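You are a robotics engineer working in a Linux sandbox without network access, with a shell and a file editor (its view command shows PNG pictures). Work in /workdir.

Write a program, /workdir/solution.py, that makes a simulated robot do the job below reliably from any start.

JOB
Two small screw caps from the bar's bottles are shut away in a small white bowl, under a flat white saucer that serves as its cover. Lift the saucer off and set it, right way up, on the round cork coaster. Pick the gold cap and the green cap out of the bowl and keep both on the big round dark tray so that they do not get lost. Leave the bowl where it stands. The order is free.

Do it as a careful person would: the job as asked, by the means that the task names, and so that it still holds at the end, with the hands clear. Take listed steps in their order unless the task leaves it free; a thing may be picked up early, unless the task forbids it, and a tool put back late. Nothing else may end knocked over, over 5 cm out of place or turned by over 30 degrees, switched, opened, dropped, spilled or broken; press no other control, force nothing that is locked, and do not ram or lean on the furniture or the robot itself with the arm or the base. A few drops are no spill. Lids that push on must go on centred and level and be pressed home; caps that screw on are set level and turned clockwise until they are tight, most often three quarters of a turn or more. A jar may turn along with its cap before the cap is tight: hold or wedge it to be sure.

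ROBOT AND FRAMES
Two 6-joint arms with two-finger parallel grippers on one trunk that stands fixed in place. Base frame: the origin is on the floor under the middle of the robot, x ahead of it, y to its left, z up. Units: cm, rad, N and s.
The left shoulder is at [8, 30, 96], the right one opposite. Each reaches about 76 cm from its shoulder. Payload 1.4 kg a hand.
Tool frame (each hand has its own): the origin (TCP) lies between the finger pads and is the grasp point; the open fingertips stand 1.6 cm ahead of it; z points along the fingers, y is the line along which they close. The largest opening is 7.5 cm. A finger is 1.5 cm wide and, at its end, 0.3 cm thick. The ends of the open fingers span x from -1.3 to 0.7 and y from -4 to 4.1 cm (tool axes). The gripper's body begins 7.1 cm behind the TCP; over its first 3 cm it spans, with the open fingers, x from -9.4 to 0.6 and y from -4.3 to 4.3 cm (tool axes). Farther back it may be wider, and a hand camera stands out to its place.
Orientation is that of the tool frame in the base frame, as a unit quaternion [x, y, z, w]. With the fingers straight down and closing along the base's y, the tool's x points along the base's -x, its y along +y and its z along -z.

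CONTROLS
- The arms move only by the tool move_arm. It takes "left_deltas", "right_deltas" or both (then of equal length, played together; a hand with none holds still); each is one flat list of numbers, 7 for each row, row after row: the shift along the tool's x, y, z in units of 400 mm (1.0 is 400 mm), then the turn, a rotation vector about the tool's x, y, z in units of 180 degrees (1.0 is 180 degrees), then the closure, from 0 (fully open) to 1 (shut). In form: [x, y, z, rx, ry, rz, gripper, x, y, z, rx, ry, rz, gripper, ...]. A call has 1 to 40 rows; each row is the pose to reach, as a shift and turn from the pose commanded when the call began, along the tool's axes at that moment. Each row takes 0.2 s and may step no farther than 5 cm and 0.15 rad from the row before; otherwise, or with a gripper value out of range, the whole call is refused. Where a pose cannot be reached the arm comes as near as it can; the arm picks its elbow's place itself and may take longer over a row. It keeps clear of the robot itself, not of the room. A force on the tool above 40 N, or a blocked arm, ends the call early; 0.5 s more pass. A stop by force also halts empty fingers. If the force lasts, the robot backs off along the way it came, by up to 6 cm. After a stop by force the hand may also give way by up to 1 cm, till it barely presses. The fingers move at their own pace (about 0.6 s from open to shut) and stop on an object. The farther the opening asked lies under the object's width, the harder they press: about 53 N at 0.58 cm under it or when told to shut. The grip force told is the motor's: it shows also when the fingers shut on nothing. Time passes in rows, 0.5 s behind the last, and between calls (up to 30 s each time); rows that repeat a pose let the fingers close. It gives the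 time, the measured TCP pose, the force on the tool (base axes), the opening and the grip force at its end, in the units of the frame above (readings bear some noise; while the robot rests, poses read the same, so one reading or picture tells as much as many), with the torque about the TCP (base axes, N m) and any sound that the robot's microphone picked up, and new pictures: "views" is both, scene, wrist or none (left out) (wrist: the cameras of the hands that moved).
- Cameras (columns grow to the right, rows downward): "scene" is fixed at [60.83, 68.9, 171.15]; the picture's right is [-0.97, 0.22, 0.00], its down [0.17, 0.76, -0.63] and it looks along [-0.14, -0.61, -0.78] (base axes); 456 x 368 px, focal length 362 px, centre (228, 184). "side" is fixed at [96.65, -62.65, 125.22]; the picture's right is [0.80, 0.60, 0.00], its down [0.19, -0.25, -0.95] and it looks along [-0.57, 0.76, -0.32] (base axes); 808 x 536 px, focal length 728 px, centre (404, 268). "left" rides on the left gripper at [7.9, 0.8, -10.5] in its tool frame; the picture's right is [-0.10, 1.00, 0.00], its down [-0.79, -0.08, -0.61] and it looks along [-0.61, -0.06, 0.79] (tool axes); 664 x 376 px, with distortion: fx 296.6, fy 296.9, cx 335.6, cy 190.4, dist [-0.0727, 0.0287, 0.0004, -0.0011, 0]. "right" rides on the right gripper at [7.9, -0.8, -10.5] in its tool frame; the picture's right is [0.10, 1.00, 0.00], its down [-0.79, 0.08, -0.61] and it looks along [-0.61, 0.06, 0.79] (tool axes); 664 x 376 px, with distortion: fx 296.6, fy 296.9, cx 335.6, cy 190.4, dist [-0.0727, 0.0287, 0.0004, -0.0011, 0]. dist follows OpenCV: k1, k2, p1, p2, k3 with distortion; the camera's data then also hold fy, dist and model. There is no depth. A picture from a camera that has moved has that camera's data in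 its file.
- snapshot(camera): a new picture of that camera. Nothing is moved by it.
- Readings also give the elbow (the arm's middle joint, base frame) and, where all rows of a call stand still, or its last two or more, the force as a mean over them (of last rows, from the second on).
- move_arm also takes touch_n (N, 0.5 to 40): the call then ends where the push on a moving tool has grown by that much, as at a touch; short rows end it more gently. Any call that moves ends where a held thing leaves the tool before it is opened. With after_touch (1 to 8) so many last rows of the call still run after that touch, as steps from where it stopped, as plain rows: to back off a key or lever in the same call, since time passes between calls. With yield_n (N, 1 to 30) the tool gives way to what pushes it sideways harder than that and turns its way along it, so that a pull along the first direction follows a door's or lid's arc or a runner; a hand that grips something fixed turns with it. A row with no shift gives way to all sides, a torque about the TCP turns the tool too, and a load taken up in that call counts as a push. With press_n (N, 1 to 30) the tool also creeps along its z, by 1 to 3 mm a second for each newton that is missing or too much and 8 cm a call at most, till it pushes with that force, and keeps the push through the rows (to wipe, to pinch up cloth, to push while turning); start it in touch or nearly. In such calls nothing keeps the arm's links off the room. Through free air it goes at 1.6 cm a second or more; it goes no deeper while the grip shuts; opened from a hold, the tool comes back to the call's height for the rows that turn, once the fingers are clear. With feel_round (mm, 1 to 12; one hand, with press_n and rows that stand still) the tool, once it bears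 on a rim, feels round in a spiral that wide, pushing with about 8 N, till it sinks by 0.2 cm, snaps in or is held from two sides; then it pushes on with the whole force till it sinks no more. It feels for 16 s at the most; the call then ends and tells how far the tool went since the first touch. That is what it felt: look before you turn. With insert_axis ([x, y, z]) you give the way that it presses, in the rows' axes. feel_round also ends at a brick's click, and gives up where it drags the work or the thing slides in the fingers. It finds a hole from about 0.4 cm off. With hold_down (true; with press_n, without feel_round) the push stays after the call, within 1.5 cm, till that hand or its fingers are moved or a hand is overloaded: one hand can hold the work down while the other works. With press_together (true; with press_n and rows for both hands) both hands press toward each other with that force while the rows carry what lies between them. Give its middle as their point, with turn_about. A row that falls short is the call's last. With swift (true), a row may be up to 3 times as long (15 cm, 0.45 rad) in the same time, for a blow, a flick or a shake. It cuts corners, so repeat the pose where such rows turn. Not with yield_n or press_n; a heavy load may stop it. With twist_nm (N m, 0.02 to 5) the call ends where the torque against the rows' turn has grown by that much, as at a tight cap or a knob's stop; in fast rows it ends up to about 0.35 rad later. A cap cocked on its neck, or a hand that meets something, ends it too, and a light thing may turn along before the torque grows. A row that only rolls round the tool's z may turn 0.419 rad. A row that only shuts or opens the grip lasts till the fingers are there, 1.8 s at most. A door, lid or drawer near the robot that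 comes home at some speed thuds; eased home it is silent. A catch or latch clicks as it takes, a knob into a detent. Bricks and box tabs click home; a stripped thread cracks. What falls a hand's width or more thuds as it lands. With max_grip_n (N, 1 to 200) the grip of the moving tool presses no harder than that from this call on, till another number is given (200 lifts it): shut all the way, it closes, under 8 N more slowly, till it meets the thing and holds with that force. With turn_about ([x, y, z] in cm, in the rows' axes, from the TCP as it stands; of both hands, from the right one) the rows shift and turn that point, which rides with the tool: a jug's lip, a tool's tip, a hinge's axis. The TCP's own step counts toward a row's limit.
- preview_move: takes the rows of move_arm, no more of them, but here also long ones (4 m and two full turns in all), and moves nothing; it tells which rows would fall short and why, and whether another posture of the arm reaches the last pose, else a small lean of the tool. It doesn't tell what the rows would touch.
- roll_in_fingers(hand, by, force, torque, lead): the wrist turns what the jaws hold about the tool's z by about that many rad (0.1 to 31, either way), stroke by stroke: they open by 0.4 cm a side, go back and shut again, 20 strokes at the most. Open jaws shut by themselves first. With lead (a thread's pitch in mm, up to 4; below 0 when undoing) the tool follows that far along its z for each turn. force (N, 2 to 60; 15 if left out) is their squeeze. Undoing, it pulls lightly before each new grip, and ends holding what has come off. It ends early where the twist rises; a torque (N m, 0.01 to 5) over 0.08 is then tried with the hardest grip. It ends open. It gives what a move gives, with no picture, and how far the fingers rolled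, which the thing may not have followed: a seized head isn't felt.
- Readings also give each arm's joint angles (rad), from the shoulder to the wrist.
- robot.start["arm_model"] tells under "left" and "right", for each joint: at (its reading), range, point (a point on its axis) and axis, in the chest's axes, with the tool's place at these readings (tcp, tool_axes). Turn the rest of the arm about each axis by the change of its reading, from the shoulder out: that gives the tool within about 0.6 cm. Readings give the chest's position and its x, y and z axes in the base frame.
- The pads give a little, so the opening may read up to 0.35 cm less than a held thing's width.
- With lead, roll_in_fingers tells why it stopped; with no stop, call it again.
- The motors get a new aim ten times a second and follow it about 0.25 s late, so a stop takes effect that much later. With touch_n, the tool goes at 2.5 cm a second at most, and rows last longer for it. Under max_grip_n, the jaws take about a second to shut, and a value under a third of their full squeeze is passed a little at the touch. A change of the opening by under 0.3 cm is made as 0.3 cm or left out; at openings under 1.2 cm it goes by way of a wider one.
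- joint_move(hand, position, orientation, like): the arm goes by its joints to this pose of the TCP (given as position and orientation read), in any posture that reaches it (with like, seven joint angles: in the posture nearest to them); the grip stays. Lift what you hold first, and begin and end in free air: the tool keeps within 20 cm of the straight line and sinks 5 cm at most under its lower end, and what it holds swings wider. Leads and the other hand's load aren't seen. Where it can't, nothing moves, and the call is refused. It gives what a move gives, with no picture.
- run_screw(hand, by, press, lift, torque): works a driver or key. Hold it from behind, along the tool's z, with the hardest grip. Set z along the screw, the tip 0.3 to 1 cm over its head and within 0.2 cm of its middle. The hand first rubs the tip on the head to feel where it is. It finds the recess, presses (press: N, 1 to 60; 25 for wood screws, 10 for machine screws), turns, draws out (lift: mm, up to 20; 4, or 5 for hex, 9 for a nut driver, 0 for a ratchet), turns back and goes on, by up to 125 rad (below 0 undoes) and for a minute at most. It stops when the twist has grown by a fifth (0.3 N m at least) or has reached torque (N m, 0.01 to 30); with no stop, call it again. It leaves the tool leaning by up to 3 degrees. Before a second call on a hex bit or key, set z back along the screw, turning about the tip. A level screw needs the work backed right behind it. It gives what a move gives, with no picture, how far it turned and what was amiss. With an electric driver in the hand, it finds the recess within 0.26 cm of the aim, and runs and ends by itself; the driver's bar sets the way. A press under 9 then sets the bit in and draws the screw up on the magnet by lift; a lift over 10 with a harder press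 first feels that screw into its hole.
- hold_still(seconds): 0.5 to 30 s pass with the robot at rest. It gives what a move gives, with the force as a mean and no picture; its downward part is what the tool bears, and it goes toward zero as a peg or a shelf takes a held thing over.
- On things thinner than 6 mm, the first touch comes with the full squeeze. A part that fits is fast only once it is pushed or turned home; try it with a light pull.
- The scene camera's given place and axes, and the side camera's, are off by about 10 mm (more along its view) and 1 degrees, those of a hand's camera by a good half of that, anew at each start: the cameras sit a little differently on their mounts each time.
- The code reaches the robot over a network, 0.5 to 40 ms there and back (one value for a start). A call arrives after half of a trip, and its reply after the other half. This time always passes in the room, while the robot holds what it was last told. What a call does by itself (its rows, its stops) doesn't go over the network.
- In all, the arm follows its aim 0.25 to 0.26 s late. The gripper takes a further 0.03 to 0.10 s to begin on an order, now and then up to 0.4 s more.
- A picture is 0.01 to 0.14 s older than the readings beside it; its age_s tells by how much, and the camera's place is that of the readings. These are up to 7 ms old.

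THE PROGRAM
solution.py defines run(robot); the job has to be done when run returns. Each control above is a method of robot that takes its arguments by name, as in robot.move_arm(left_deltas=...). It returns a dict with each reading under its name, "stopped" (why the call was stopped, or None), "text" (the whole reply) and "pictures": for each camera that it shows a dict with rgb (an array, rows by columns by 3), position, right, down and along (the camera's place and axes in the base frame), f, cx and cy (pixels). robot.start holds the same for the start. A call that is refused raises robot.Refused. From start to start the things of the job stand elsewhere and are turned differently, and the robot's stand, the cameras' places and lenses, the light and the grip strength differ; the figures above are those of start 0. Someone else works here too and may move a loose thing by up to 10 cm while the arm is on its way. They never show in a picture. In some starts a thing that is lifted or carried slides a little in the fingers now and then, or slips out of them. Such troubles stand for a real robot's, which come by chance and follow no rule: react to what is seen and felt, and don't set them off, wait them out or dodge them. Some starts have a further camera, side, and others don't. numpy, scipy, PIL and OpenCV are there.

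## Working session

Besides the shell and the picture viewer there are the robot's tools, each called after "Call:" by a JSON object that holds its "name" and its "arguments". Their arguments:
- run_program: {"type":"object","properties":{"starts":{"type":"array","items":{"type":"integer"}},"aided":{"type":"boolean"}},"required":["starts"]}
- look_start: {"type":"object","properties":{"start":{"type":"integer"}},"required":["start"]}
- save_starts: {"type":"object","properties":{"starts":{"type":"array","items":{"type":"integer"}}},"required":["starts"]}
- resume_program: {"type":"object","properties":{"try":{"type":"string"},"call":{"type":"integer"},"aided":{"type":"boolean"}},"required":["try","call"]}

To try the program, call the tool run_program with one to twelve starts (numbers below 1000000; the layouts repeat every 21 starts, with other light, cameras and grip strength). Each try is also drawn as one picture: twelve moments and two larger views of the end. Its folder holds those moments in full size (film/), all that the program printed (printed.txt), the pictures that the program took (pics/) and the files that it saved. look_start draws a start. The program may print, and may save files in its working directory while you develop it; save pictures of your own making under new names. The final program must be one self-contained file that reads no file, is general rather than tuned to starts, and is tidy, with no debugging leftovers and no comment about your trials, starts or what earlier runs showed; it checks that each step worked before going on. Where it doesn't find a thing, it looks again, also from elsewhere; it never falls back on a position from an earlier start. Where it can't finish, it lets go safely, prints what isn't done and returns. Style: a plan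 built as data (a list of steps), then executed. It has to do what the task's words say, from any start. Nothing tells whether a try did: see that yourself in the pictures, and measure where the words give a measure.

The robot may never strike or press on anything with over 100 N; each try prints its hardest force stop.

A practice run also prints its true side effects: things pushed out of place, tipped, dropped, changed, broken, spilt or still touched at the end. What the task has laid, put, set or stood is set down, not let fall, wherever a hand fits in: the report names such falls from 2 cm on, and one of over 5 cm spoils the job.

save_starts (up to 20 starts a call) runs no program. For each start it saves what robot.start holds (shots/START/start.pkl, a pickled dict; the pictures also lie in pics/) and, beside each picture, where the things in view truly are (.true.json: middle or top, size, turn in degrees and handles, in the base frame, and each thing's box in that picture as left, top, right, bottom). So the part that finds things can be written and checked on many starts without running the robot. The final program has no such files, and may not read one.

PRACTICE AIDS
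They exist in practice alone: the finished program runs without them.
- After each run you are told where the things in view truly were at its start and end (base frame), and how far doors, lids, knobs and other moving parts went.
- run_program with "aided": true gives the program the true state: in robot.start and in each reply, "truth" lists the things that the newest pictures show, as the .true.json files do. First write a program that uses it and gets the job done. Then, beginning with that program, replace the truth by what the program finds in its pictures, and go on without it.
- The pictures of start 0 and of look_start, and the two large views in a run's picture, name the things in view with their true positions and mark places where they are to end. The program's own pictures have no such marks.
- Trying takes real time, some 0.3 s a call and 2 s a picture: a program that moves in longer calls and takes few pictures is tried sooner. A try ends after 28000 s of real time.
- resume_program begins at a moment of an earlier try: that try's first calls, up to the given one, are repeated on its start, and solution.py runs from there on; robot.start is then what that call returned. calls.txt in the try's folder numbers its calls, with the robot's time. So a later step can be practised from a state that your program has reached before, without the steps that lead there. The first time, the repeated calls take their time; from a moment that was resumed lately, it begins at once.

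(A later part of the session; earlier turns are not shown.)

Call:
{"name": "run_program", "arguments": {"starts": [58,59,60,61,62,63,64,65,67,69,70,71], "aided": true}}

```text
start 58: the program ran to its end; ended at 148 s after 80 calls; force stops 0; side effects: none; picture: runs/013_start58/film.png
truly, at the start (base frame, cm): lemon slice dish middle [53.0, -11.0, 93.8], turned 90.0 degrees; spare coaster middle [56.9, -34.0, 90.3], turned -92.0 degrees; round tray middle [45.1, 18.4, 91.2], turned 89.0 degrees; berry bowl middle [53.0, -11.0, 91.4], turned 90.0 degrees; spirit measure middle [69.5, -27.5, 95.4], turned 90.0 degrees; bar spoon middle [66.6, -44.5, 91.4], turned 91.0 degrees; cut rocks glass middle [70.0, -5.0, 95.8], turned 80.0 degrees
truly, at the end (base frame, cm): lemon slice dish middle [57.1, -34.0, 91.5], turned 64.0 degrees; spare coaster middle [57.3, -34.2, 90.3], turned -92.0 degrees; lid middle [41.0, 10.4, 91.4], turned 135.0 degrees; round tray middle [45.1, 18.4, 91.2], turned 89.0 degrees; lid middle [39.2, 17.0, 91.4], turned 144.0 degrees; bar spoon middle [66.6, -44.5, 91.4], turned 91.0 degrees; lemon half middle [43.0, -85.0, 94.0], turned 140.0 degrees; wooden board middle [46.5, -85.0, 91.1], turned 93.0 degrees; top bar drawer unit drawer middle [59.5, -64.5, 77.7], slid to 0.0 (shut 0.0, open 47.5); berry bowl middle [53.0, -11.0, 91.4], turned 90.0 degrees; shot glass middle [65.5, -71.5, 93.0], turned 90.0 degrees; kitchen scale middle [48.0, 85.0, 90.9], turned -90.0 degrees; spirit measure middle [69.5, -27.5, 95.4], turned 90.0 degrees
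truly, parts that move: top bar drawer unit drawer slides from 0 (shut) to 475 (open) mm: 0 at the start, 0 to 0 on the way, 0 at the end
t 147.8 calls 80 ['!!MOVED spare coaster [56.9, -34.0, 90.3] [57.3, -34.2, 90.3] t 54.2']

start 59: the program ran to its end; ended at 160 s after 81 calls; force stops 0; side effects: none; picture: runs/013_start59/film.png
truly, at the start (base frame, cm): lemon slice dish middle [58.0, -6.0, 93.8], turned 90.0 degrees; spare coaster middle [56.1, -28.2, 90.3], turned -33.0 degrees; round tray middle [50.9, 22.8, 91.2], turned -95.0 degrees; berry bowl middle [58.0, -6.0, 91.4], turned 90.0 degrees; right glass cupboard door middle [44.7, 44.6, 51.0], turned to 0.0 degrees (shut 0.0, open 108.0); bar spoon middle [71.6, -39.5, 91.4], turned 91.0 degrees; spirit measure middle [74.5, -22.5, 95.4], turned 90.0 degrees
truly, at the end (base frame, cm): lemon slice dish middle [56.3, -28.3, 91.5], turned 68.0 degrees; spare coaster middle [56.5, -28.4, 90.3], turned -33.0 degrees; lid middle [51.2, 22.6, 91.4], turned 97.0 degrees; round tray middle [50.9, 22.9, 91.2], turned -95.0 degrees; lid middle [46.4, 13.6, 91.4], turned 132.0 degrees; lemon half middle [54.0, -71.5, 94.0], turned -170.0 degrees; lemon half middle [48.0, -80.0, 94.0], turned 140.0 degrees; wooden board middle [51.5, -80.0, 91.1], turned 93.0 degrees; bar spoon middle [71.6, -39.5, 91.4], turned 91.0 degrees
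truly, parts that move: right glass cupboard door turns from 0 (shut) to 108 (open) degrees: 0 at the start, 0 to 0 on the way, 0 at the end; top bar drawer unit drawer slides from 0 (shut) to 475 (open) mm: 0 at the start, 0 to 0 on the way, 0 at the end
t 160.3 calls 81 ['!!MOVED spare coaster [56.1, -28.2, 90.3] [56.5, -28.4, 90.3] t 56.2']

start 60: the program ran to its end; ended at 153 s after 79 calls; force stops 0; side effects: none; picture: runs/013_start60/film.png
truly, at the start (base frame, cm): lemon slice dish middle [48.0, -6.0, 93.8], turned 90.0 degrees; spare coaster middle [42.2, -24.9, 90.3], turned -44.0 degrees; round tray middle [41.9, 17.6, 91.2], turned 104.0 degrees; berry bowl middle [48.0, -6.0, 91.4], turned 90.0 degrees; bar spoon middle [61.6, -39.5, 91.4], turned 91.0 degrees; spirit measure middle [64.5, -22.5, 95.4], turned 90.0 degrees; steel shaker middle [69.5, -32.5, 99.8], turned 90.0 degrees; lemon half middle [44.0, -71.5, 94.0], turned -170.0 degrees
truly, at the end (base frame, cm): lemon slice dish middle [42.9, -24.9, 91.5], turned 70.0 degrees; spare coaster middle [42.7, -25.0, 90.3], turned -44.0 degrees; lid middle [39.9, 12.1, 91.4], turned 134.0 degrees; round tray middle [41.9, 17.6, 91.2], turned 104.0 degrees; lid middle [41.7, 20.1, 91.4], turned 74.0 degrees; lemon half middle [44.0, -71.5, 94.0], turned -170.0 degrees; bar spoon middle [61.6, -39.5, 91.4], turned 91.0 degrees; lemon half middle [38.0, -80.0, 94.0], turned 140.0 degrees; wooden board middle [41.5, -80.0, 91.1], turned 93.0 degrees; shot glass middle [60.5, -66.5, 93.0], turned 90.0 degrees; top bar drawer unit drawer middle [54.5, -59.5, 77.7], slid to 0.0 (shut 0.0, open 47.5); steel shaker middle [69.5, -32.5, 99.8], turned 90.0 degrees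; juice beaker middle [59.0, -76.0, 94.3], turned 90.0 degrees; spirit measure middle [64.5, -22.5, 95.4], turned 90.0 degrees
truly, parts that move: top bar drawer unit drawer slides from 0 (shut) to 475 (open) mm: 0 at the start, 0 to 0 on the way, 0 at the end; kitchen scale tare button slides from 0 (shut) to 2 (open) mm: -0 at the start, -0 to -0 on the way, -0 at the end
t 152.8 calls 79 ['!!MOVED spare coaster [42.2, -24.9, 90.3] [42.7, -25.0, 90.3] t 48.8']

start 61: the program ran to its end; ended at 147 s after 85 calls; force stops 0; side effects: none; picture: runs/013_start61/film.png
truly, at the start (base frame, cm): lemon slice dish middle [58.0, -6.0, 93.8], turned 90.0 degrees; spare coaster middle [59.8, -35.7, 90.3], turned -26.0 degrees; round tray middle [51.0, 19.0, 91.2], turned 7.0 degrees; berry bowl middle [58.0, -6.0, 91.4], turned 90.0 degrees; right glass cupboard door middle [44.7, 44.6, 51.0], turned to 0.0 degrees (shut 0.0, open 108.0); bar spoon middle [71.6, -39.5, 91.4], turned 91.0 degrees; spirit measure middle [74.5, -22.5, 95.4], turned 90.0 degrees
truly, at the end (base frame, cm): lemon slice dish middle [60.0, -35.5, 91.5], turned 61.0 degrees; spare coaster middle [60.1, -35.8, 90.3], turned -26.0 degrees; lid middle [46.1, 8.3, 91.4], turned 132.0 degrees; round tray middle [51.0, 19.0, 91.2], turned 7.0 degrees; lid middle [46.8, 14.5, 91.4], turned 138.0 degrees; lemon half middle [54.0, -71.5, 94.0], turned -170.0 degrees; lemon half middle [48.0, -80.0, 94.0], turned 140.0 degrees; wooden board middle [51.5, -80.0, 91.1], turned 93.0 degrees; bar spoon middle [71.6, -39.5, 91.4], turned 91.0 degrees
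truly, parts that move: right glass cupboard door turns from 0 (shut) to 108 (open) degrees: 0 at the start, 0 to 0 on the way, 0 at the end; top bar drawer unit drawer slides from 0 (shut) to 475 (open) mm: 0 at the start, 0 to 0 on the way, 0 at the end; second bar drawer unit drawer slides from 0 (shut) to 475 (open) mm: 0 at the start, 0 to 0 on the way, 0 at the end
t 146.9 calls 85 []

start 62: the program ran to its end; ended at 159 s after 92 calls; force stops 0; side effects: none; picture: runs/013_start62/film.png
truly, at the start (base frame, cm): lemon slice dish middle [53.0, -11.0, 93.8], turned 90.0 degrees; spare coaster middle [44.0, -36.9, 90.3], turned 21.0 degrees; round tray middle [44.8, 15.4, 91.2], turned -1.0 degrees; berry bowl middle [53.0, -11.0, 91.4], turned 90.0 degrees; right glass cupboard door middle [39.7, 39.6, 51.0], turned to 0.0 degrees (shut 0.0, open 108.0); spirit measure middle [69.5, -27.5, 95.4], turned 90.0 degrees; bar spoon middle [66.6, -44.5, 91.4], turned 91.0 degrees
truly, at the end (base frame, cm): lemon slice dish middle [44.9, -37.2, 91.5], turned 59.0 degrees; spare coaster middle [44.6, -37.1, 90.3], turned 21.0 degrees; lid middle [39.5, 10.1, 91.4], turned 131.0 degrees; round tray middle [44.8, 15.4, 91.2], turned -1.0 degrees; lid middle [41.4, 15.8, 91.4], turned 135.0 degrees; lemon half middle [49.0, -76.5, 94.0], turned -170.0 degrees; bar spoon middle [66.6, -44.5, 91.4], turned 91.0 degrees; lemon half middle [43.0, -85.0, 94.0], turned 140.0 degrees; wooden board middle [46.5, -85.0, 91.1], turned 93.0 degrees; top bar drawer unit drawer middle [59.5, -64.5, 77.7], slid to 0.0 (shut 0.0, open 47.5); kitchen scale middle [48.0, 85.0, 90.9], turned -90.0 degrees; shot glass middle [65.5, -71.5, 93.0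], turned 90.0 degrees
truly, parts that move: right glass cupboard door turns from 0 (shut) to 108 (open) degrees: 0 at the start, 0 to 0 on the way, 0 at the end; top bar drawer unit drawer slides from 0 (shut) to 475 (open) mm: 0 at the start, 0 to 0 on the way, 0 at the end; kitchen scale tare button slides from 0 (shut) to 2 (open) mm: -0 at the start, -0 to -0 on the way, -0 at the end
t 159.4 calls 92 ['!!MOVED spare coaster [44.0, -36.9, 90.3] [44.6, -37.1, 90.4] t 66.7']

start 63: the program ran to its end; ended at 169 s after 86 calls; force stops 0; side effects: none; picture: runs/013_start63/film.png
truly, at the start (base frame, cm): lemon slice dish middle [63.0, 4.0, 93.8], turned 90.0 degrees; spare coaster middle [53.5, -24.4, 90.3], turned 94.0 degrees; round tray middle [54.7, 33.2, 91.2], turned -180.0 degrees; bar spoon middle [76.6, -29.5, 91.4], turned 91.0 degrees; top bar drawer unit drawer middle [69.5, -49.5, 77.7], slid to 0.0 (shut 0.0, open 47.5); lemon half middle [59.0, -61.5, 94.0], turned -170.0 degrees; berry bowl middle [63.0, 4.0, 91.4], turned 90.0 degrees; lemon half middle [53.0, -70.0, 94.0], turned 140.0 degrees; wooden board middle [56.5, -70.0, 91.1], turned 93.0 degrees; second bar drawer unit drawer middle [69.5, -49.5, 63.4], slid to 0.0 (shut 0.0, open 47.5); spirit measure middle [79.5, -12.5, 95.4], turned 90.0 degrees; shot glass middle [75.5, -56.5, 93.0], turned 90.0 degrees
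truly, at the end (base frame, cm): lemon slice dish middle [53.8, -24.6, 91.5], turned 69.0 degrees; spare coaster middle [53.8, -24.5, 90.3], turned 94.0 degrees; lid middle [54.6, 33.6, 91.4], turned 102.0 degrees; round tray middle [54.7, 33.2, 91.2], turned -180.0 degrees; lid middle [60.3, 33.8, 91.4], turned 99.0 degrees; lemon half middle [59.0, -61.5, 94.0], turned -170.0 degrees; lemon half middle [53.0, -70.0, 94.0], turned 140.0 degrees; wooden board middle [56.5, -70.0, 91.1], turned 93.0 degrees; lemon half middle [60.0, -78.5, 94.0], turned 90.0 degrees
truly, parts that move: top bar drawer unit drawer slides from 0 (shut) to 475 (open) mm: 0 at the start, 0 to 0 on the way, 0 at the end; second bar drawer unit drawer slides from 0 (shut) to 475 (open) mm: 0 at the start, 0 to 0 on the way, 0 at the end
t 169.0 calls 86 []

start 64: the program ran to its end; ended at 159 s after 81 calls; force stops 0; side effects: none; picture: runs/013_start64/film.png
truly, at the start (base frame, cm): lemon slice dish middle [53.0, -1.0, 93.8], turned 90.0 degrees; spare coaster middle [48.1, -21.6, 90.3], turned -72.0 degrees; round tray middle [45.4, 33.2, 91.2], turned -5.0 degrees; bar spoon middle [66.6, -34.5, 91.4], turned 91.0 degrees; berry bowl middle [53.0, -1.0, 91.4], turned 90.0 degrees; spirit measure middle [69.5, -17.5, 95.4], turned 90.0 degrees; lemon half middle [49.0, -66.5, 94.0], turned -170.0 degrees; steel shaker middle [74.5, -27.5, 99.8], turned 90.0 degrees
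truly, at the end (base frame, cm): lemon slice dish middle [48.8, -21.9, 91.5], turned 72.0 degrees; lid middle [45.7, 34.0, 91.4], turned 92.0 degrees; round tray middle [45.4, 33.2, 91.2], turned -5.0 degrees; lid middle [51.2, 32.3, 91.4], turned 91.0 degrees; lemon half middle [49.0, -66.5, 94.0], turned -170.0 degrees; lemon half middle [43.0, -75.0, 94.0], turned 140.0 degrees; wooden board middle [46.5, -75.0, 91.1], turned 93.0 degrees; shot glass middle [65.5, -61.5, 93.0], turned 90.0 degrees; top bar drawer unit drawer middle [59.5, -54.5, 77.7], slid to 0.0 (shut 0.0, open 47.5); bar spoon middle [66.6, -34.5, 91.4], turned 91.0 degrees; juice beaker middle [64.0, -71.0, 94.3], turned 90.0 degrees
truly, parts that move: top bar drawer unit drawer slides from 0 (shut) to 475 (open) mm: 0 at the start, 0 to 0 on the way, 0 at the end
t 159.0 calls 81 ['!!MOVED spare coaster [48.1, -21.6, 90.3] [48.6, -21.8, 90.3] t 51.4']

start 65: the program ran to its end; ended at 158 s after 77 calls; force stops 0; side effects: none; picture: runs/013_start65/film.png
truly, at the start (base frame, cm): lemon slice dish middle [53.0, 4.0, 93.8], turned 90.0 degrees; spare coaster middle [53.1, -18.3, 90.3], turned -143.0 degrees; round tray middle [45.5, 36.4, 91.2], turned 95.0 degrees; berry bowl middle [53.0, 4.0, 91.4], turned 90.0 degrees; bar spoon middle [66.6, -29.5, 91.4], turned 91.0 degrees; top bar drawer unit drawer middle [59.5, -49.5, 77.7], slid to 0.0 (shut 0.0, open 47.5); spirit measure middle [69.5, -12.5, 95.4], turned 90.0 degrees
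truly, at the end (base frame, cm): lemon slice dish middle [53.5, -18.3, 91.5], turned 71.0 degrees; spare coaster middle [53.6, -18.3, 90.3], turned -143.0 degrees; lid middle [45.6, 36.4, 91.4], turned 99.0 degrees; round tray middle [45.5, 36.4, 91.2], turned 95.0 degrees; lid middle [51.1, 34.6, 91.4], turned 99.0 degrees; lemon half middle [49.0, -61.5, 94.0], turned -170.0 degrees; lemon half middle [43.0, -70.0, 94.0], turned 140.0 degrees; wooden board middle [46.5, -70.0, 91.1], turned 93.0 degrees; shot glass middle [65.5, -56.5, 93.0], turned 90.0 degrees; juice beaker middle [64.0, -66.0, 94.3], turned 90.0 degrees; top bar drawer unit drawer middle [59.5, -49.5, 77.7], slid to 0.0 (shut 0.0, open 47.5); bar spoon middle [66.6, -29.5, 91.4], turned 91.0 degrees
truly, parts that move: top bar drawer unit drawer slides from 0 (shut) to 475 (open) mm: 0 at the start, 0 to 0 on the way, 0 at the end; second bar drawer unit drawer slides from 0 (shut) to 475 (open) mm: 0 at the start, 0 to 0 on the way, 0 at the end
t 157.7 calls 77 ['!!MOVED spare coaster [53.1, -18.3, 90.3] [53.6, -18.3, 90.3] t 53.1']

start 67: the program ran to its end; ended at 163 s after 86 calls; force stops 0; side effects: none; picture: runs/013_start67/film.png
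truly, at the start (base frame, cm): lemon slice dish middle [58.0, -6.0, 93.8], turned 90.0 degrees; spare coaster middle [60.6, -23.9, 90.3], turned 139.0 degrees; round tray middle [50.4, 21.4, 91.2], turned 91.0 degrees; berry bowl middle [58.0, -6.0, 91.4], turned 90.0 degrees; right glass cupboard door middle [44.7, 44.6, 51.0], turned to 0.0 degrees (shut 0.0, open 108.0); bar spoon middle [71.6, -39.5, 91.4], turned 91.0 degrees; spirit measure middle [74.5, -22.5, 95.4], turned 90.0 degrees
truly, at the end (base frame, cm): lemon slice dish middle [61.0, -23.9, 91.5], turned 73.0 degrees; spare coaster middle [61.1, -23.9, 90.3], turned 140.0 degrees; lid middle [50.3, 23.5, 91.4], turned 98.0 degrees; round tray middle [50.4, 21.4, 91.2], turned 91.0 degrees; lid middle [46.4, 14.6, 91.4], turned 139.0 degrees; lemon half middle [54.0, -71.5, 94.0], turned -170.0 degrees; wooden board middle [51.5, -80.0, 91.1], turned 93.0 degrees; bar spoon middle [71.6, -39.5, 91.4], turned 91.0 degrees
truly, parts that move: right glass cupboard door turns from 0 (shut) to 108 (open) degrees: 0 at the start, 0 to 0 on the way, 0 at the end; top bar drawer unit drawer slides from 0 (shut) to 475 (open) mm: 0 at the start, 0 to 0 on the way, 0 at the end
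t 162.6 calls 86 ['!!MOVED spare coaster [60.6, -23.9, 90.3] [61.1, -23.9, 90.3] t 58.8']

start 69: the program ran to its end; ended at 162 s after 86 calls; force stops 0; side effects: none; picture: runs/013_start69/film.png
truly, at the start (base frame, cm): lemon slice dish middle [63.0, -6.0, 93.8], turned 90.0 degrees; spare coaster middle [67.3, -30.7, 90.3], turned 76.0 degrees; round tray middle [55.5, 23.7, 91.2], turned -85.0 degrees; berry bowl middle [63.0, -6.0, 91.4], turned 90.0 degrees; bar spoon middle [76.6, -39.5, 91.4], turned 91.0 degrees; spirit measure middle [79.5, -22.5, 95.4], turned 90.0 degrees; top bar drawer unit drawer middle [69.5, -59.5, 77.7], slid to 0.0 (shut 0.0, open 47.5); right glass cupboard door middle [49.7, 44.6, 51.0], turned to 0.0 degrees (shut 0.0, open 108.0)
truly, at the end (base frame, cm): lemon slice dish middle [67.8, -30.6, 91.5], turned 66.0 degrees; spare coaster middle [67.7, -30.8, 90.3], turned 77.0 degrees; lid middle [56.9, 24.3, 91.4], turned 118.0 degrees; round tray middle [55.5, 23.7, 91.2], turned -85.0 degrees; lid middle [51.2, 15.5, 91.4], turned 133.0 degrees; lemon half middle [59.0, -71.5, 94.0], turned -170.0 degrees; wooden board middle [56.5, -80.0, 91.1], turned 93.0 degrees
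truly, parts that move: top bar drawer unit drawer slides from 0 (shut) to 475 (open) mm: 0 at the start, 0 to 0 on the way, 0 at the end; right glass cupboard door turns from 0 (shut) to 108 (open) degrees: 0 at the start, 0 to 0 on the way, 0 at the end; second bar drawer unit drawer slides from 0 (shut) to 475 (open) mm: 0 at the start, 0 to 0 on the way, 0 at the end
t 161.9 calls 86 ['!!MOVED spare coaster [67.3, -30.7, 90.3] [67.7, -30.8, 90.3] t 56.6']

start 70: the program ran to its end; ended at 185 s after 93 calls; force stops 0; side effects: none; picture: runs/013_start70/film.png
truly, at the start (base frame, cm): lemon slice dish middle [63.0, -6.0, 93.8], turned 90.0 degrees; spare coaster middle [49.4, -28.8, 90.3], turned 59.0 degrees; round tray middle [55.1, 25.9, 91.2], turned -178.0 degrees; berry bowl middle [63.0, -6.0, 91.4], turned 90.0 degrees; bar spoon middle [76.6, -39.5, 91.4], turned 91.0 degrees; spirit measure middle [79.5, -22.5, 95.4], turned 90.0 degrees; top bar drawer unit drawer middle [69.5, -59.5, 77.7], slid to 0.0 (shut 0.0, open 47.5); right glass cupboard door middle [49.7, 44.6, 51.0], turned to 0.0 degrees (shut 0.0, open 108.0)
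truly, at the end (base frame, cm): lemon slice dish middle [49.7, -29.0, 91.5], turned 68.0 degrees; spare coaster middle [49.9, -29.0, 90.3], turned 59.0 degrees; lid middle [54.9, 25.7, 91.4], turned 111.0 degrees; round tray middle [55.2, 26.0, 91.2], turned -178.0 degrees; lid middle [48.6, 19.1, 91.4], turned 147.0 degrees; lemon half middle [59.0, -71.5, 94.0], turned -170.0 degrees; wooden board middle [56.5, -80.0, 91.1], turned 93.0 degrees
truly, parts that move: top bar drawer unit drawer slides from 0 (shut) to 475 (open) mm: 0 at the start, 0 to 0 on the way, 0 at the end; right glass cupboard door turns from 0 (shut) to 108 (open) degrees: 0 at the start, 0 to 0 on the way, 0 at the end
t 185.3 calls 93 ['!!MOVED spare coaster [49.4, -28.8, 90.3] [49.9, -29.0, 90.3] t 59.4', '!!MOVED berry bowl [63.0, -6.0, 91.4] [62.4, -5.5, 91.4] t 113.4']

start 71: the program ran to its end; ended at 146 s after 73 calls; force stops 0; side effects: none; picture: runs/013_start71/film.png
truly, at the start (base frame, cm): lemon slice dish middle [58.0, -11.0, 93.8], turned 90.0 degrees; spare coaster middle [50.5, -29.5, 90.3], turned 39.0 degrees; round tray middle [50.2, 20.5, 91.2], turned -91.0 degrees; berry bowl middle [58.0, -11.0, 91.4], turned 90.0 degrees; right glass cupboard door middle [44.7, 39.6, 51.0], turned to 0.0 degrees (shut 0.0, open 108.0); bar spoon middle [71.6, -44.5, 91.4], turned 91.0 degrees; spirit measure middle [74.5, -27.5, 95.4], turned 90.0 degrees
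truly, at the end (base frame, cm): lemon slice dish middle [51.1, -29.8, 91.5], turned 73.0 degrees; lid middle [40.7, 16.1, 91.4], turned 142.0 degrees; round tray middle [50.2, 20.5, 91.2], turned -91.0 degrees; lid middle [46.5, 11.3, 91.4], turned 130.0 degrees; lemon half middle [54.0, -76.5, 94.0], turned -170.0 degrees; lemon half middle [48.0, -85.0, 94.0], turned 140.0 degrees; bar spoon middle [71.6, -44.5, 91.4], turned 91.0 degrees
truly, parts that move: right glass cupboard door turns from 0 (shut) to 108 (open) degrees: 0 at the start, 0 to 0 on the way, 0 at the end
t 146.5 calls 73 ['!!MOVED spare coaster [50.5, -29.5, 90.3] [51.1, -29.7, 90.3] t 55.2']
```

```bash
cd /workdir && cat mk.sh && wc -l src/*.py && cat src/a_head.py src/b_vision.py
```

```text
#!/bin/bash
# mk.sh final | mk.sh | mk.sh "['fault', ...]" [seed]
cd /workdir/src; cat a_head.py b_vision.py c_arm.py d_plan.py e_job.py > ../solution.py
[ "$1" = final ] || cat z_dev.py >> ../solution.py
if [ -n "$1" ] && [ "$1" != final ]; then echo -e "\nFAULTS = $1\nSEED = ${2:-0}" >> ../solution.py; cat z_fault.py >> ../solution.py; fi
cd ..; python3 -c "import solution" && wc -l solution.py
  100 src/a_head.py
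  320 src/b_vision.py
  206 src/c_arm.py
  152 src/d_plan.py
  589 src/e_job.py
   59 src/z_dev.py
   83 src/z_fault.py
 1509 total
"""Set the saucer from the bowl on the coaster, then put both caps on the tray.

The fixed cameras tell roughly where things are; the hand that is about to act then
looks for itself.  A level rim of known size and height also shows how far that
hand's readings are off.  Lengths are in cm and angles in rad, in the base frame.
"""
from collections import namedtuple

import cv2
import numpy as np
from scipy.ndimage import map_coordinates
from scipy.optimize import least_squares
from scipy.spatial.transform import Rotation

UP = np.array([0.0, 0.0, 1.0])
COUNTER = 90.0
FULL_OPENING = 7.5

# A round thing: outer radius, inner radius at the rim and at the floor (0 if it
# counts as solid), height, and the height of the face that things stand on.
Shape = namedtuple("Shape", "radius mouth bed height floor")
SHAPES = {
    "saucer": Shape(6.72, 6.4, 5.3, 1.75, 0.3),
    "bowl": Shape(5.5, 5.15, 4.3, 2.9, 0.5),
    "coaster": Shape(5.0, 0.0, 0.0, 0.6, 0.6),
    "tray": Shape(17.5, 16.7, 15.8, 2.4, 0.35),
    "gold": Shape(1.5, 0.0, 0.0, 2.0, 2.0),
    "green": Shape(1.5, 0.0, 0.0, 2.0, 2.0),
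}
CAPS = ("gold", "green")
SAUCER, BOWL, CAP = SHAPES["saucer"], SHAPES["bowl"], SHAPES["gold"]


# ---------------------------------------------------------------- geometry

def unit(v):
    v = np.asarray(v, float)
    return v / np.maximum(np.linalg.norm(v, axis=-1, keepdims=True), 1e-9)


def turn(vector):
    return Rotation.from_rotvec(vector).as_matrix()


def turn_vector(matrix):
    return Rotation.from_matrix(matrix).as_rotvec()


def turn_between(a, b):
    axis = np.cross(a, b)
    return turn(unit(axis) * np.arctan2(np.linalg.norm(axis), np.dot(a, b)))


def heading(yaw):
    return np.stack([np.cos(yaw), np.sin(yaw), np.zeros_like(yaw)], -1)


def bearing(v):
    return np.arctan2(v[..., 1], v[..., 0])


def apart(a, b):
    """Distance as seen from above."""
    return np.linalg.norm((np.asarray(a) - b)[..., :2], axis=-1)


def frame(yaw, tilt, roll=0.0):
    """Tool axes with the fingers tilted from straight down toward the heading yaw."""
    yaw, tilt, roll = np.broadcast_arrays(yaw, tilt, roll)
    return Rotation.from_euler("ZYZ", np.stack([yaw, np.pi - tilt, roll], -1)).as_matrix()


def circle(centre, normal, radius, count=48):
    spokes = heading(np.linspace(0, 2 * np.pi, count, endpoint=False))
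    return np.asarray(centre)[..., None, :] + radius * spokes @ turn_between(UP, normal).T


def grid(*axes):
    return np.stack(np.meshgrid(*axes, indexing="ij"), -1).reshape(-1, len(axes))


def span(half, step):
    count = int(half / step + 1e-6)
    return step * np.arange(-count, count + 1)


def in_batches(score, candidates):
    """Score many candidates with little memory."""
    return np.concatenate([score(part) for part in np.array_split(candidates, len(candidates) // 1000 + 1)])


def peaks(score, points, count, gap):
    """Indices of the best points that lie at least this gap from each other."""
    chosen, left = [], np.argsort(-score)
    while len(left) and len(chosen) < count:
        chosen.append(left[0])
        left = left[np.linalg.norm(points[left] - points[left[0]], axis=1) >= gap]
    return chosen


# ---------------------------------------------------------------- vision

# The middle of a round thing's rim, or of a cap, with its axis and how well it matched.
Sighting = namedtuple("Sighting", "centre axis quality")

# The round edges that a thing shows, as (radius, depth under its rim).
EDGES = {"saucer": [(6.72, 0.0)], "bowl": [(5.5, 0.0), (4.45, 2.9)],
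         "coaster": [(5.0, 0.0)], "tray": [(17.1, 0.25), (15.8, 2.05)]}


def camera_pose(picture):
    u, _, vt = np.linalg.svd(np.column_stack([picture[k] for k in ("right", "down", "along")]))
    return np.array(picture["position"], float), u @ vt


class View:
    """A picture, its camera's pose and the pixels that are not blocked."""

    def __init__(self, picture, pose=None, pivot=None):
        self.rgb = np.asarray(picture["rgb"], np.float32)
        self.origin, self.axes = pose or camera_pose(picture)
        self.pivot = self.origin if pivot is None else pivot  # the point that an error in the axes turns about
        self.focal = np.array([picture["f"], picture.get("fy", picture["f"])], float)
        self.middle = np.array([picture["cx"], picture["cy"]], float) - 0.5
        self.lens = np.array(picture.get("dist", np.zeros(5)), float)
        self.grey = 16 * np.sqrt(self.rgb.mean(2) + 4)
        self.smooth = cv2.blur(self.rgb, (3, 3))
        self.brightest = np.percentile(self.rgb, 99.9)
        self.free = np.zeros(self.grey.shape, np.uint8)
        self.free[2:-2, 2:-2] = 1
        self.white = np.zeros_like(self.free)  # where the inside of the bowl is

    def project(self, points):
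        q = (np.asarray(points) - self.origin) @ self.axes
        depth = np.maximum(q[..., 2], 0.5)
        x, y = q[..., 0] / depth, q[..., 1] / depth
        k1, k2, p1, p2, k3 = self.lens
        r = np.minimum(x * x + y * y, 4.0)
        gain = 1 + r * (k1 + r * (k2 + r * k3))
        bent = [x * gain + 2 * p1 * x * y + p2 * (r + 2 * x * x),
                y * gain + 2 * p2 * x * y + p1 * (r + 2 * y * y)]
        return np.stack(bent, -1) * self.focal + self.middle

    def ray(self, pixel):
        flat = ((np.asarray(pixel, float) - self.middle) / self.focal).reshape(1, 1, 2)
        return unit(self.axes @ np.append(cv2.undistortPoints(flat, np.eye(3), self.lens), 1))

    def scale(self, point):
        """Pixels to a cm at this point."""
        return self.focal[0] / max(np.dot(point - self.origin, self.axes[:, 2]), 8.0)

    def at(self, image, pixels):
        x, y = np.moveaxis(np.rint(pixels).astype(int), -1, 0)
        return image[y.clip(0, image.shape[0] - 1), x.clip(0, image.shape[1] - 1)]

    def slopes(self, blur):
        """Brightness gradient, scaled so that a step reads as its height."""
        smooth = cv2.GaussianBlur(self.grey, (0, 0), blur) * float(2.5 * blur / 8)
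        return np.dstack([cv2.Sobel(smooth, cv2.CV_32F, 1, 0), cv2.Sobel(smooth, cv2.CV_32F, 0, 1)])

    def hull(self, points):
        return cv2.convexHull(np.rint(self.project(points).clip(-4000, 4000)).astype(np.int32))

    def block(self, points):
        hull = self.hull(points)
        cv2.fillConvexPoly(self.free, hull, 0)
        cv2.polylines(self.free, [hull], True, 0, 7)

    def block_wall(self, name, rim):
        """Leave out the near wall of an open vessel, which hides part of its inside."""
        shape = SHAPES[name]
        wall, mouth = np.zeros_like(self.free), np.zeros_like(self.free)
        foot = circle(rim - shape.height * UP, UP, shape.bed)
        cv2.fillConvexPoly(wall, self.hull(np.vstack([circle(rim, UP, shape.radius), foot])), 1)
        cv2.fillConvexPoly(mouth, self.hull(circle(rim, UP, shape.mouth - 0.1)), 1)
        self.free[wall > mouth] = 0
        if name == "bowl":
            self.white = mouth * self.free

    def edges(self, pixels, normals, reach, signed):
        """The strongest step along each normal: its pixel, and whether there is one."""
        offsets = span(reach, 0.25)
        probes = pixels[:, None] + offsets[:, None] * normals[:, None]
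        smooth = cv2.GaussianBlur(self.grey, (0, 0), 0.7)
        profile = map_coordinates(smooth, [probes[..., 1], probes[..., 0]], order=1, mode="nearest")
        slope = 4 * np.gradient(profile, axis=1)
        slope = (slope if signed else np.abs(slope)) * (1 - 0.5 * (offsets / reach) ** 2)
        best = slope.argmax(1)
        found = pixels + offsets[best, None] * normals
        inner = (best > 0) & (best < len(offsets) - 1)
        return found, (slope.max(1) > 1.5) & inner & (self.at(self.free, found) > 0)


def outline(view, name, centres, normal, count):
    """Pixels of a thing's rim, floor and foot, the normals that point inward, and what is in sight."""
    shape, parts = SHAPES[name], []
    for radius, depth in EDGES[name]:
        points = circle(centres - depth * normal, normal, radius, count)
        pixels = view.project(points)
        tangent = unit(np.roll(pixels, -1, -2) - np.roll(pixels, 1, -2))
        seen = view.at(view.free, pixels) > 0
        if depth > 1:
            sight = view.origin - points
            crossing = points + sight * depth / np.maximum(sight @ normal, 0.1)[..., None]
            off = np.linalg.norm(crossing - centres[..., None, :], axis=-1)
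            seen &= off > shape.radius + 0.3 if depth == shape.height else off < shape.mouth - 0.3
        parts.append((pixels, tangent[..., ::-1] * [1, -1], seen[..., None]))
    pixels, normals, seen = (np.concatenate(part, -2) for part in zip(*parts))
    return pixels, normals, seen[..., 0]


def edge_support(slopes, normals, signed):
    """Near 1 where the picture has an edge across the normal, 0 where it has none."""
    across = np.sum(slopes * normals, -1)
    along = np.abs(slopes[..., 0] * normals[..., 1] - slopes[..., 1] * normals[..., 0])
    clean = (across if signed else np.abs(across)) - 2 * along
    return np.maximum(clean, 0) / (np.abs(across) + 2 * along + (10 if signed else 5))


def colour_fits(view, name, centres, normal):
    """From 0 to 1: whether what lies inside these rims has the thing's colour."""
    shape = SHAPES[name]
    pixels = view.project(circle(centres, normal, 0.65 * shape.radius, 12))
    weight = view.at(view.free, pixels)[..., None] + 1e-6
    red, green, blue = np.moveaxis((view.at(view.smooth, pixels) * weight).sum(-2) / weight.sum(-2), -1, 0)
    light = (red + green + blue) / (3 * view.brightest)
    warm = (red - blue) / (red + 10)
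    grade = {"saucer": np.minimum((light - 0.5) / 0.2, (0.25 - warm) / 0.1),
             "bowl": np.minimum((light - 0.3) / 0.15, (0.45 - warm) / 0.1),
             "coaster": np.maximum(np.minimum((light - 0.3) / 0.1, (warm - 0.1) / 0.1), (light - 0.75) / 0.1),
             "tray": (0.85 - light) / 0.2}
    return np.clip(grade[name], 0, 1)


def rim_quality(view, name, centres, normal, slopes):
    pixels, normals, seen = outline(view, name, centres, normal, 48)
    support = edge_support(view.at(slopes, pixels), normals, name != "tray")
    return (support * seen).sum(-1) / np.maximum(seen.sum(-1), 0.4 * seen.shape[-1])


def fit_rim(view, name, centre, prior, height, rise, lean):
    """Draw the outline onto the edges near it.  It is expected within about lean of the
    normal prior and within about rise of the height.  Also tells how far it strays from that."""
    upright = turn_between(UP, prior)
    below = np.dot(prior, np.r_[centre[:2], height] - view.pivot)

    def pose(x):
        return x[:3], upright @ unit([x[3], x[4], 1])

    def stray(x):
        return np.r_[x[3:] / lean, (np.dot(pose(x)[1], x[:3] - view.pivot) - below) / rise]

    x = np.r_[centre, 0, 0]
    first = max(3.0, 0.6 * view.scale(centre))
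    for reach in (first, max(2.5, first / 2), max(2.0, first / 4), 2.0):
        pixels, normals, seen = outline(view, name, *pose(x), 120)
        found, good = view.edges(pixels, normals, reach, name != "tray")

        def misfit(x):
            miss = np.sum((outline(view, name, *pose(x), 120)[0] - found) * normals, 1)[good & seen] * 4 / reach
            return np.r_[np.sign(miss) * np.sqrt(np.log1p(miss ** 2)), 2 * stray(x), (x[:2] - centre[:2]) / 2]

        x = least_squares(misfit, x, x_scale=[1, 1, 1, 0.1, 0.1], max_nfev=15).x
    return (*pose(x), np.sum(stray(x) ** 2))


def find_rim(view, name, guess, spread, rise, lean, normals=(UP,), avoid=()):
    """The best rim within spread of the guess, and outside the (point, radius) pairs to avoid."""
    scale = view.scale(guess)
    step = float(np.clip(2.5 / scale, 0.45, 0.7))
    slack = 1.5 * rise + min(lean * apart(guess, view.pivot), 1.5)
    layer = max(0.6, 1.2 * view.focal[0] / (scale ** 2 * SHAPES[name].radius))
    centres = guess + grid(span(spread, step), span(spread, step), span(slack, layer))

    def allowed(points):
        return np.all([apart(points, point) > radius for point, radius in avoid]
                      + [apart(points, guess) < spread + 0.7], 0)

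    centres = centres[allowed(centres)]
    coarse, fine = view.slopes(max(1.2, 0.3 * scale)), view.slopes(1.2)
    seeds = []
    for normal in normals:
        colour = in_batches(lambda part: colour_fits(view, name, part, normal), centres)
        likely, colour = centres[colour > 0.3], colour[colour > 0.3]
        score = colour * in_batches(lambda part: rim_quality(view, name, part, normal, coarse), likely)
        score *= 1 - 0.15 * ((likely[:, 2] - guess[2]) / slack) ** 2
        seeds += [(score[i], likely[i], normal) for i in peaks(score, likely, 4, 1.1)]
    best = Sighting(guess, UP, 0.0)
    for _, centre, prior in sorted(seeds, key=lambda seed: -seed[0])[:4]:
        centre, normal, stray = fit_rim(view, name, centre, prior, guess[2], rise, lean)
        quality = colour_fits(view, name, centre, normal) * rim_quality(view, name, centre, normal, fine)
        quality *= np.exp(-stray / 40)
        if quality > best.quality and allowed(centre):
            best = Sighting(centre, normal, float(quality))
    return best


def tints(view):
    """For each cap and pixel, from 0 to 1, how much the pixel has the cap's colour."""
    red, green, blue = np.moveaxis(cv2.GaussianBlur(view.rgb, (0, 0), 0.7), -1, 0)
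    yellow = (red + green) / 2
    gold = np.minimum(((yellow - blue) / (yellow + 25) - 0.3) / 0.2, (green / (red + 5) - 0.45) / 0.15).clip(0, 1)
    leaf = np.minimum(((green - red) / (green + 20) - 0.04) / 0.1, (1.35 * green - blue) / (0.2 * green + 4))
    if view.white.any():
        dark = np.minimum((0.45 - red / np.median(red[view.white > 0])) / 0.12, (green / (red + 5) - 0.78) / 0.08)
        leaf = np.maximum(leaf, view.white * dark)
        gold = gold * (1 - view.white * dark.clip(0, 1))
    return {"gold": gold, "green": leaf.clip(0, 1)}


def cap_quality(view, centres, axis, colour, seen, slopes):
    """The cap must cover the colour that is around and have edges along its outline.  Its end may glare."""
    toward = unit(view.origin - centres)
    facing = toward @ axis
    end = np.sign(facing)[:, None] * axis
    side = unit(np.cross(end, toward))
    basis = np.stack([np.cross(side, end), side, end], 1)
    scale = view.scale(centres.mean(0))

    def pixels(radii, angles, heights):
        radius, angle, height = grid(radii, np.radians(angles), heights).T
        return view.project(centres[:, None] + (radius[:, None] * heading(angle) + height[:, None] * UP) @ basis)

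    r, h = CAP.radius, CAP.height / 2
    wall = pixels([r], np.degrees(np.arcsin(span(0.89, 0.222))), span(0.8 * h, 0.4 * h))
    face = pixels(r * np.sqrt([1 / 6, 1 / 2, 5 / 6]), np.arange(0, 360, 30), [h])
    wall_area, face_area = 4 * r * h * np.sqrt(1 - facing ** 2), np.pi * r * r * np.abs(facing)
    covered = wall_area * view.at(colour, wall).mean(1) + face_area * view.at(colour, face).mean(1)
    bare = wall_area * view.at((1 - colour) * seen, wall).mean(1)
    box = (int(6 * scale) | 1,) * 2
    around = view.at(cv2.boxFilter(colour, -1, box, normalize=False), view.project(centres)) / scale ** 2
    painted = np.minimum(covered - bare, around) / np.maximum(around, 1.5)

    front = np.arange(-75, 76, 25)
    curves = [(np.arange(0, 360, 20), [h], 2, 0), (front, [-h], 2, 0), ([-90, 90], span(0.7 * h, 0.35 * h), 0, 0.1)]
    points = np.hstack([pixels([r], angles, heights) for angles, heights, _, _ in curves])
    ahead = np.hstack([pixels([r], np.add(angles, da), np.add(heights, dh)) for angles, heights, da, dh in curves])
    found, weight = view.at(slopes, points), view.at(seen, points)
    support = edge_support(found, unit(ahead - points)[..., ::-1] * [1, -1], False)
    support *= 0.5 + 0.5 * np.tanh(np.linalg.norm(found, axis=-1) / 40)
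    outlined = (support * weight).sum(1) / np.maximum(weight.sum(1), 0.6 * weight.shape[1])
    return np.minimum(painted + 0.1, 0.5 * painted + 0.6 * outlined)


def find_cap(view, name, guess, spread, level, slack):
    """The best cap of this colour near the guess, standing or lying on the surface level(points)."""
    colours = tints(view)
    colour = colours.pop(name)
    other, = colours.values()
    seen = np.maximum(view.free * (other < 0.5), colour > 0.5).astype(np.uint8)
    seen[[0, -1]] = seen[:, [0, -1]] = 0
    scale = view.scale(guess)
    near = cv2.dilate(cv2.blur(colour, (3, 3)), np.ones((int(1.5 * scale) + 1,) * 2, np.uint8)) > 0.6
    spots = guess + grid(span(spread, 0.35), span(spread, 0.35), [0.0])
    spots = spots[apart(spots, guess) <= spread]
    spots[:, 2] = level(spots)
    spots = spots[view.at(near, view.project(spots + UP))]
    coarse, fine = view.slopes(max(1.0, 0.15 * scale)), view.slopes(1.0)
    best = Sighting(guess, UP, 0.0)
    for axis in [UP, *heading(np.radians(np.arange(0, 180, 22.5)))] if len(spots) else []:
        standing = axis[2] > 0.5
        centres = spots + UP * (CAP.height / 2 if standing else CAP.radius)
        for centre in centres[peaks(cap_quality(view, centres, axis, colour, seen, coarse), centres, 3, 0.8)]:
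            sight = view.origin - centre
            slides = span(slack, 0.2)[:, None] * sight / sight[2]
            shifts = (grid(span(0.5, 0.1), span(0.5, 0.1), [0.0])[:, None] + slides).reshape(-1, 3)
            quality = cap_quality(view, centre + shifts, axis, colour, seen, fine) - 0.3 * shifts[:, 2] ** 2
            score = float(quality.max()) * (1.0 if standing else 0.94)
            if score > best.quality:
                best = Sighting(centre + shifts[np.argsort(quality)[-5:]].mean(0), axis, score)
    return best


# Corners of the finger on the tool's +y side, with y counted from its pad, and the
# edges between them that the hand's camera sees: (from, to, number of samples).
FINGER = np.array([[0.49, 0.28, 1.6], [0.75, 0.62, -1.42], [0.95, 2.02, -5.3],
                   [0.49, 0.0, 1.6], [-0.85, 0.0, 1.57], [-4.52, 0.0, -3.9]])
FINGER_EDGES = ((0, 1, 8), (1, 2, 14), (3, 4, 4), (4, 5, 14), (0, 3, 1))


def both_fingers(points, opening):
    shifted = points + [0, opening / 2, 0]
    return np.vstack([shifted, shifted * [1, -1, 1]])


def fit_mount(pictures, mount):
    """The camera's true pose on the hand, from the fingers in (picture, opening) pairs."""
    points = np.vstack([FINGER[a] + np.outer((np.arange(n) + 0.7) / (n + 0.4), FINGER[b] - FINGER[a])
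                        for a, b, n in FINGER_EDGES])
    onward = points + 0.01 * np.vstack([[FINGER[b] - FINGER[a]] * n for a, b, n in FINGER_EDGES])
    views = [(View(picture, mount), opening) for picture, opening in pictures]

    def outline(view, opening, x):
        view.origin, view.axes = mount[0] + x[:3], turn(x[3:]) @ mount[1]
        pixels = view.project(both_fingers(points, opening))
        return pixels, unit(view.project(both_fingers(onward, opening)) - pixels)[:, ::-1] * [1, -1]

    shifts = grid(span(2.2, 0.11), span(1.5, 0.1), span(2.2, 0.11))
    score = np.zeros(len(shifts))
    for view, opening in views:
        normals = outline(view, opening, np.zeros(6))[1]
        slopes, fingers = view.slopes(1.5), both_fingers(points, opening)
        score += in_batches(lambda part: edge_support(
            view.at(slopes, view.project(fingers - part[:, None])), normals, False).mean(1), shifts)
    x = np.r_[shifts[np.argmax(score)], 0, 0, 0]
    for reach in (5, 3, 2):
        marks = []
        for view, opening in views:
            pixels, normals = outline(view, opening, x)
            marks.append((view, opening, normals, *view.edges(pixels, normals, reach, False)))

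        def misfit(x):
            miss = [np.sum((outline(view, opening, x)[0] - found) * normals, 1)[good]
                    for view, opening, normals, found, good in marks]
            return np.concatenate(miss + [x[:3], 50 * x[3:]])

        x = least_squares(misfit, x, loss="soft_l1", f_scale=0.5).x
    return mount[0] + x[:3], turn(x[3:]) @ mount[1]
```

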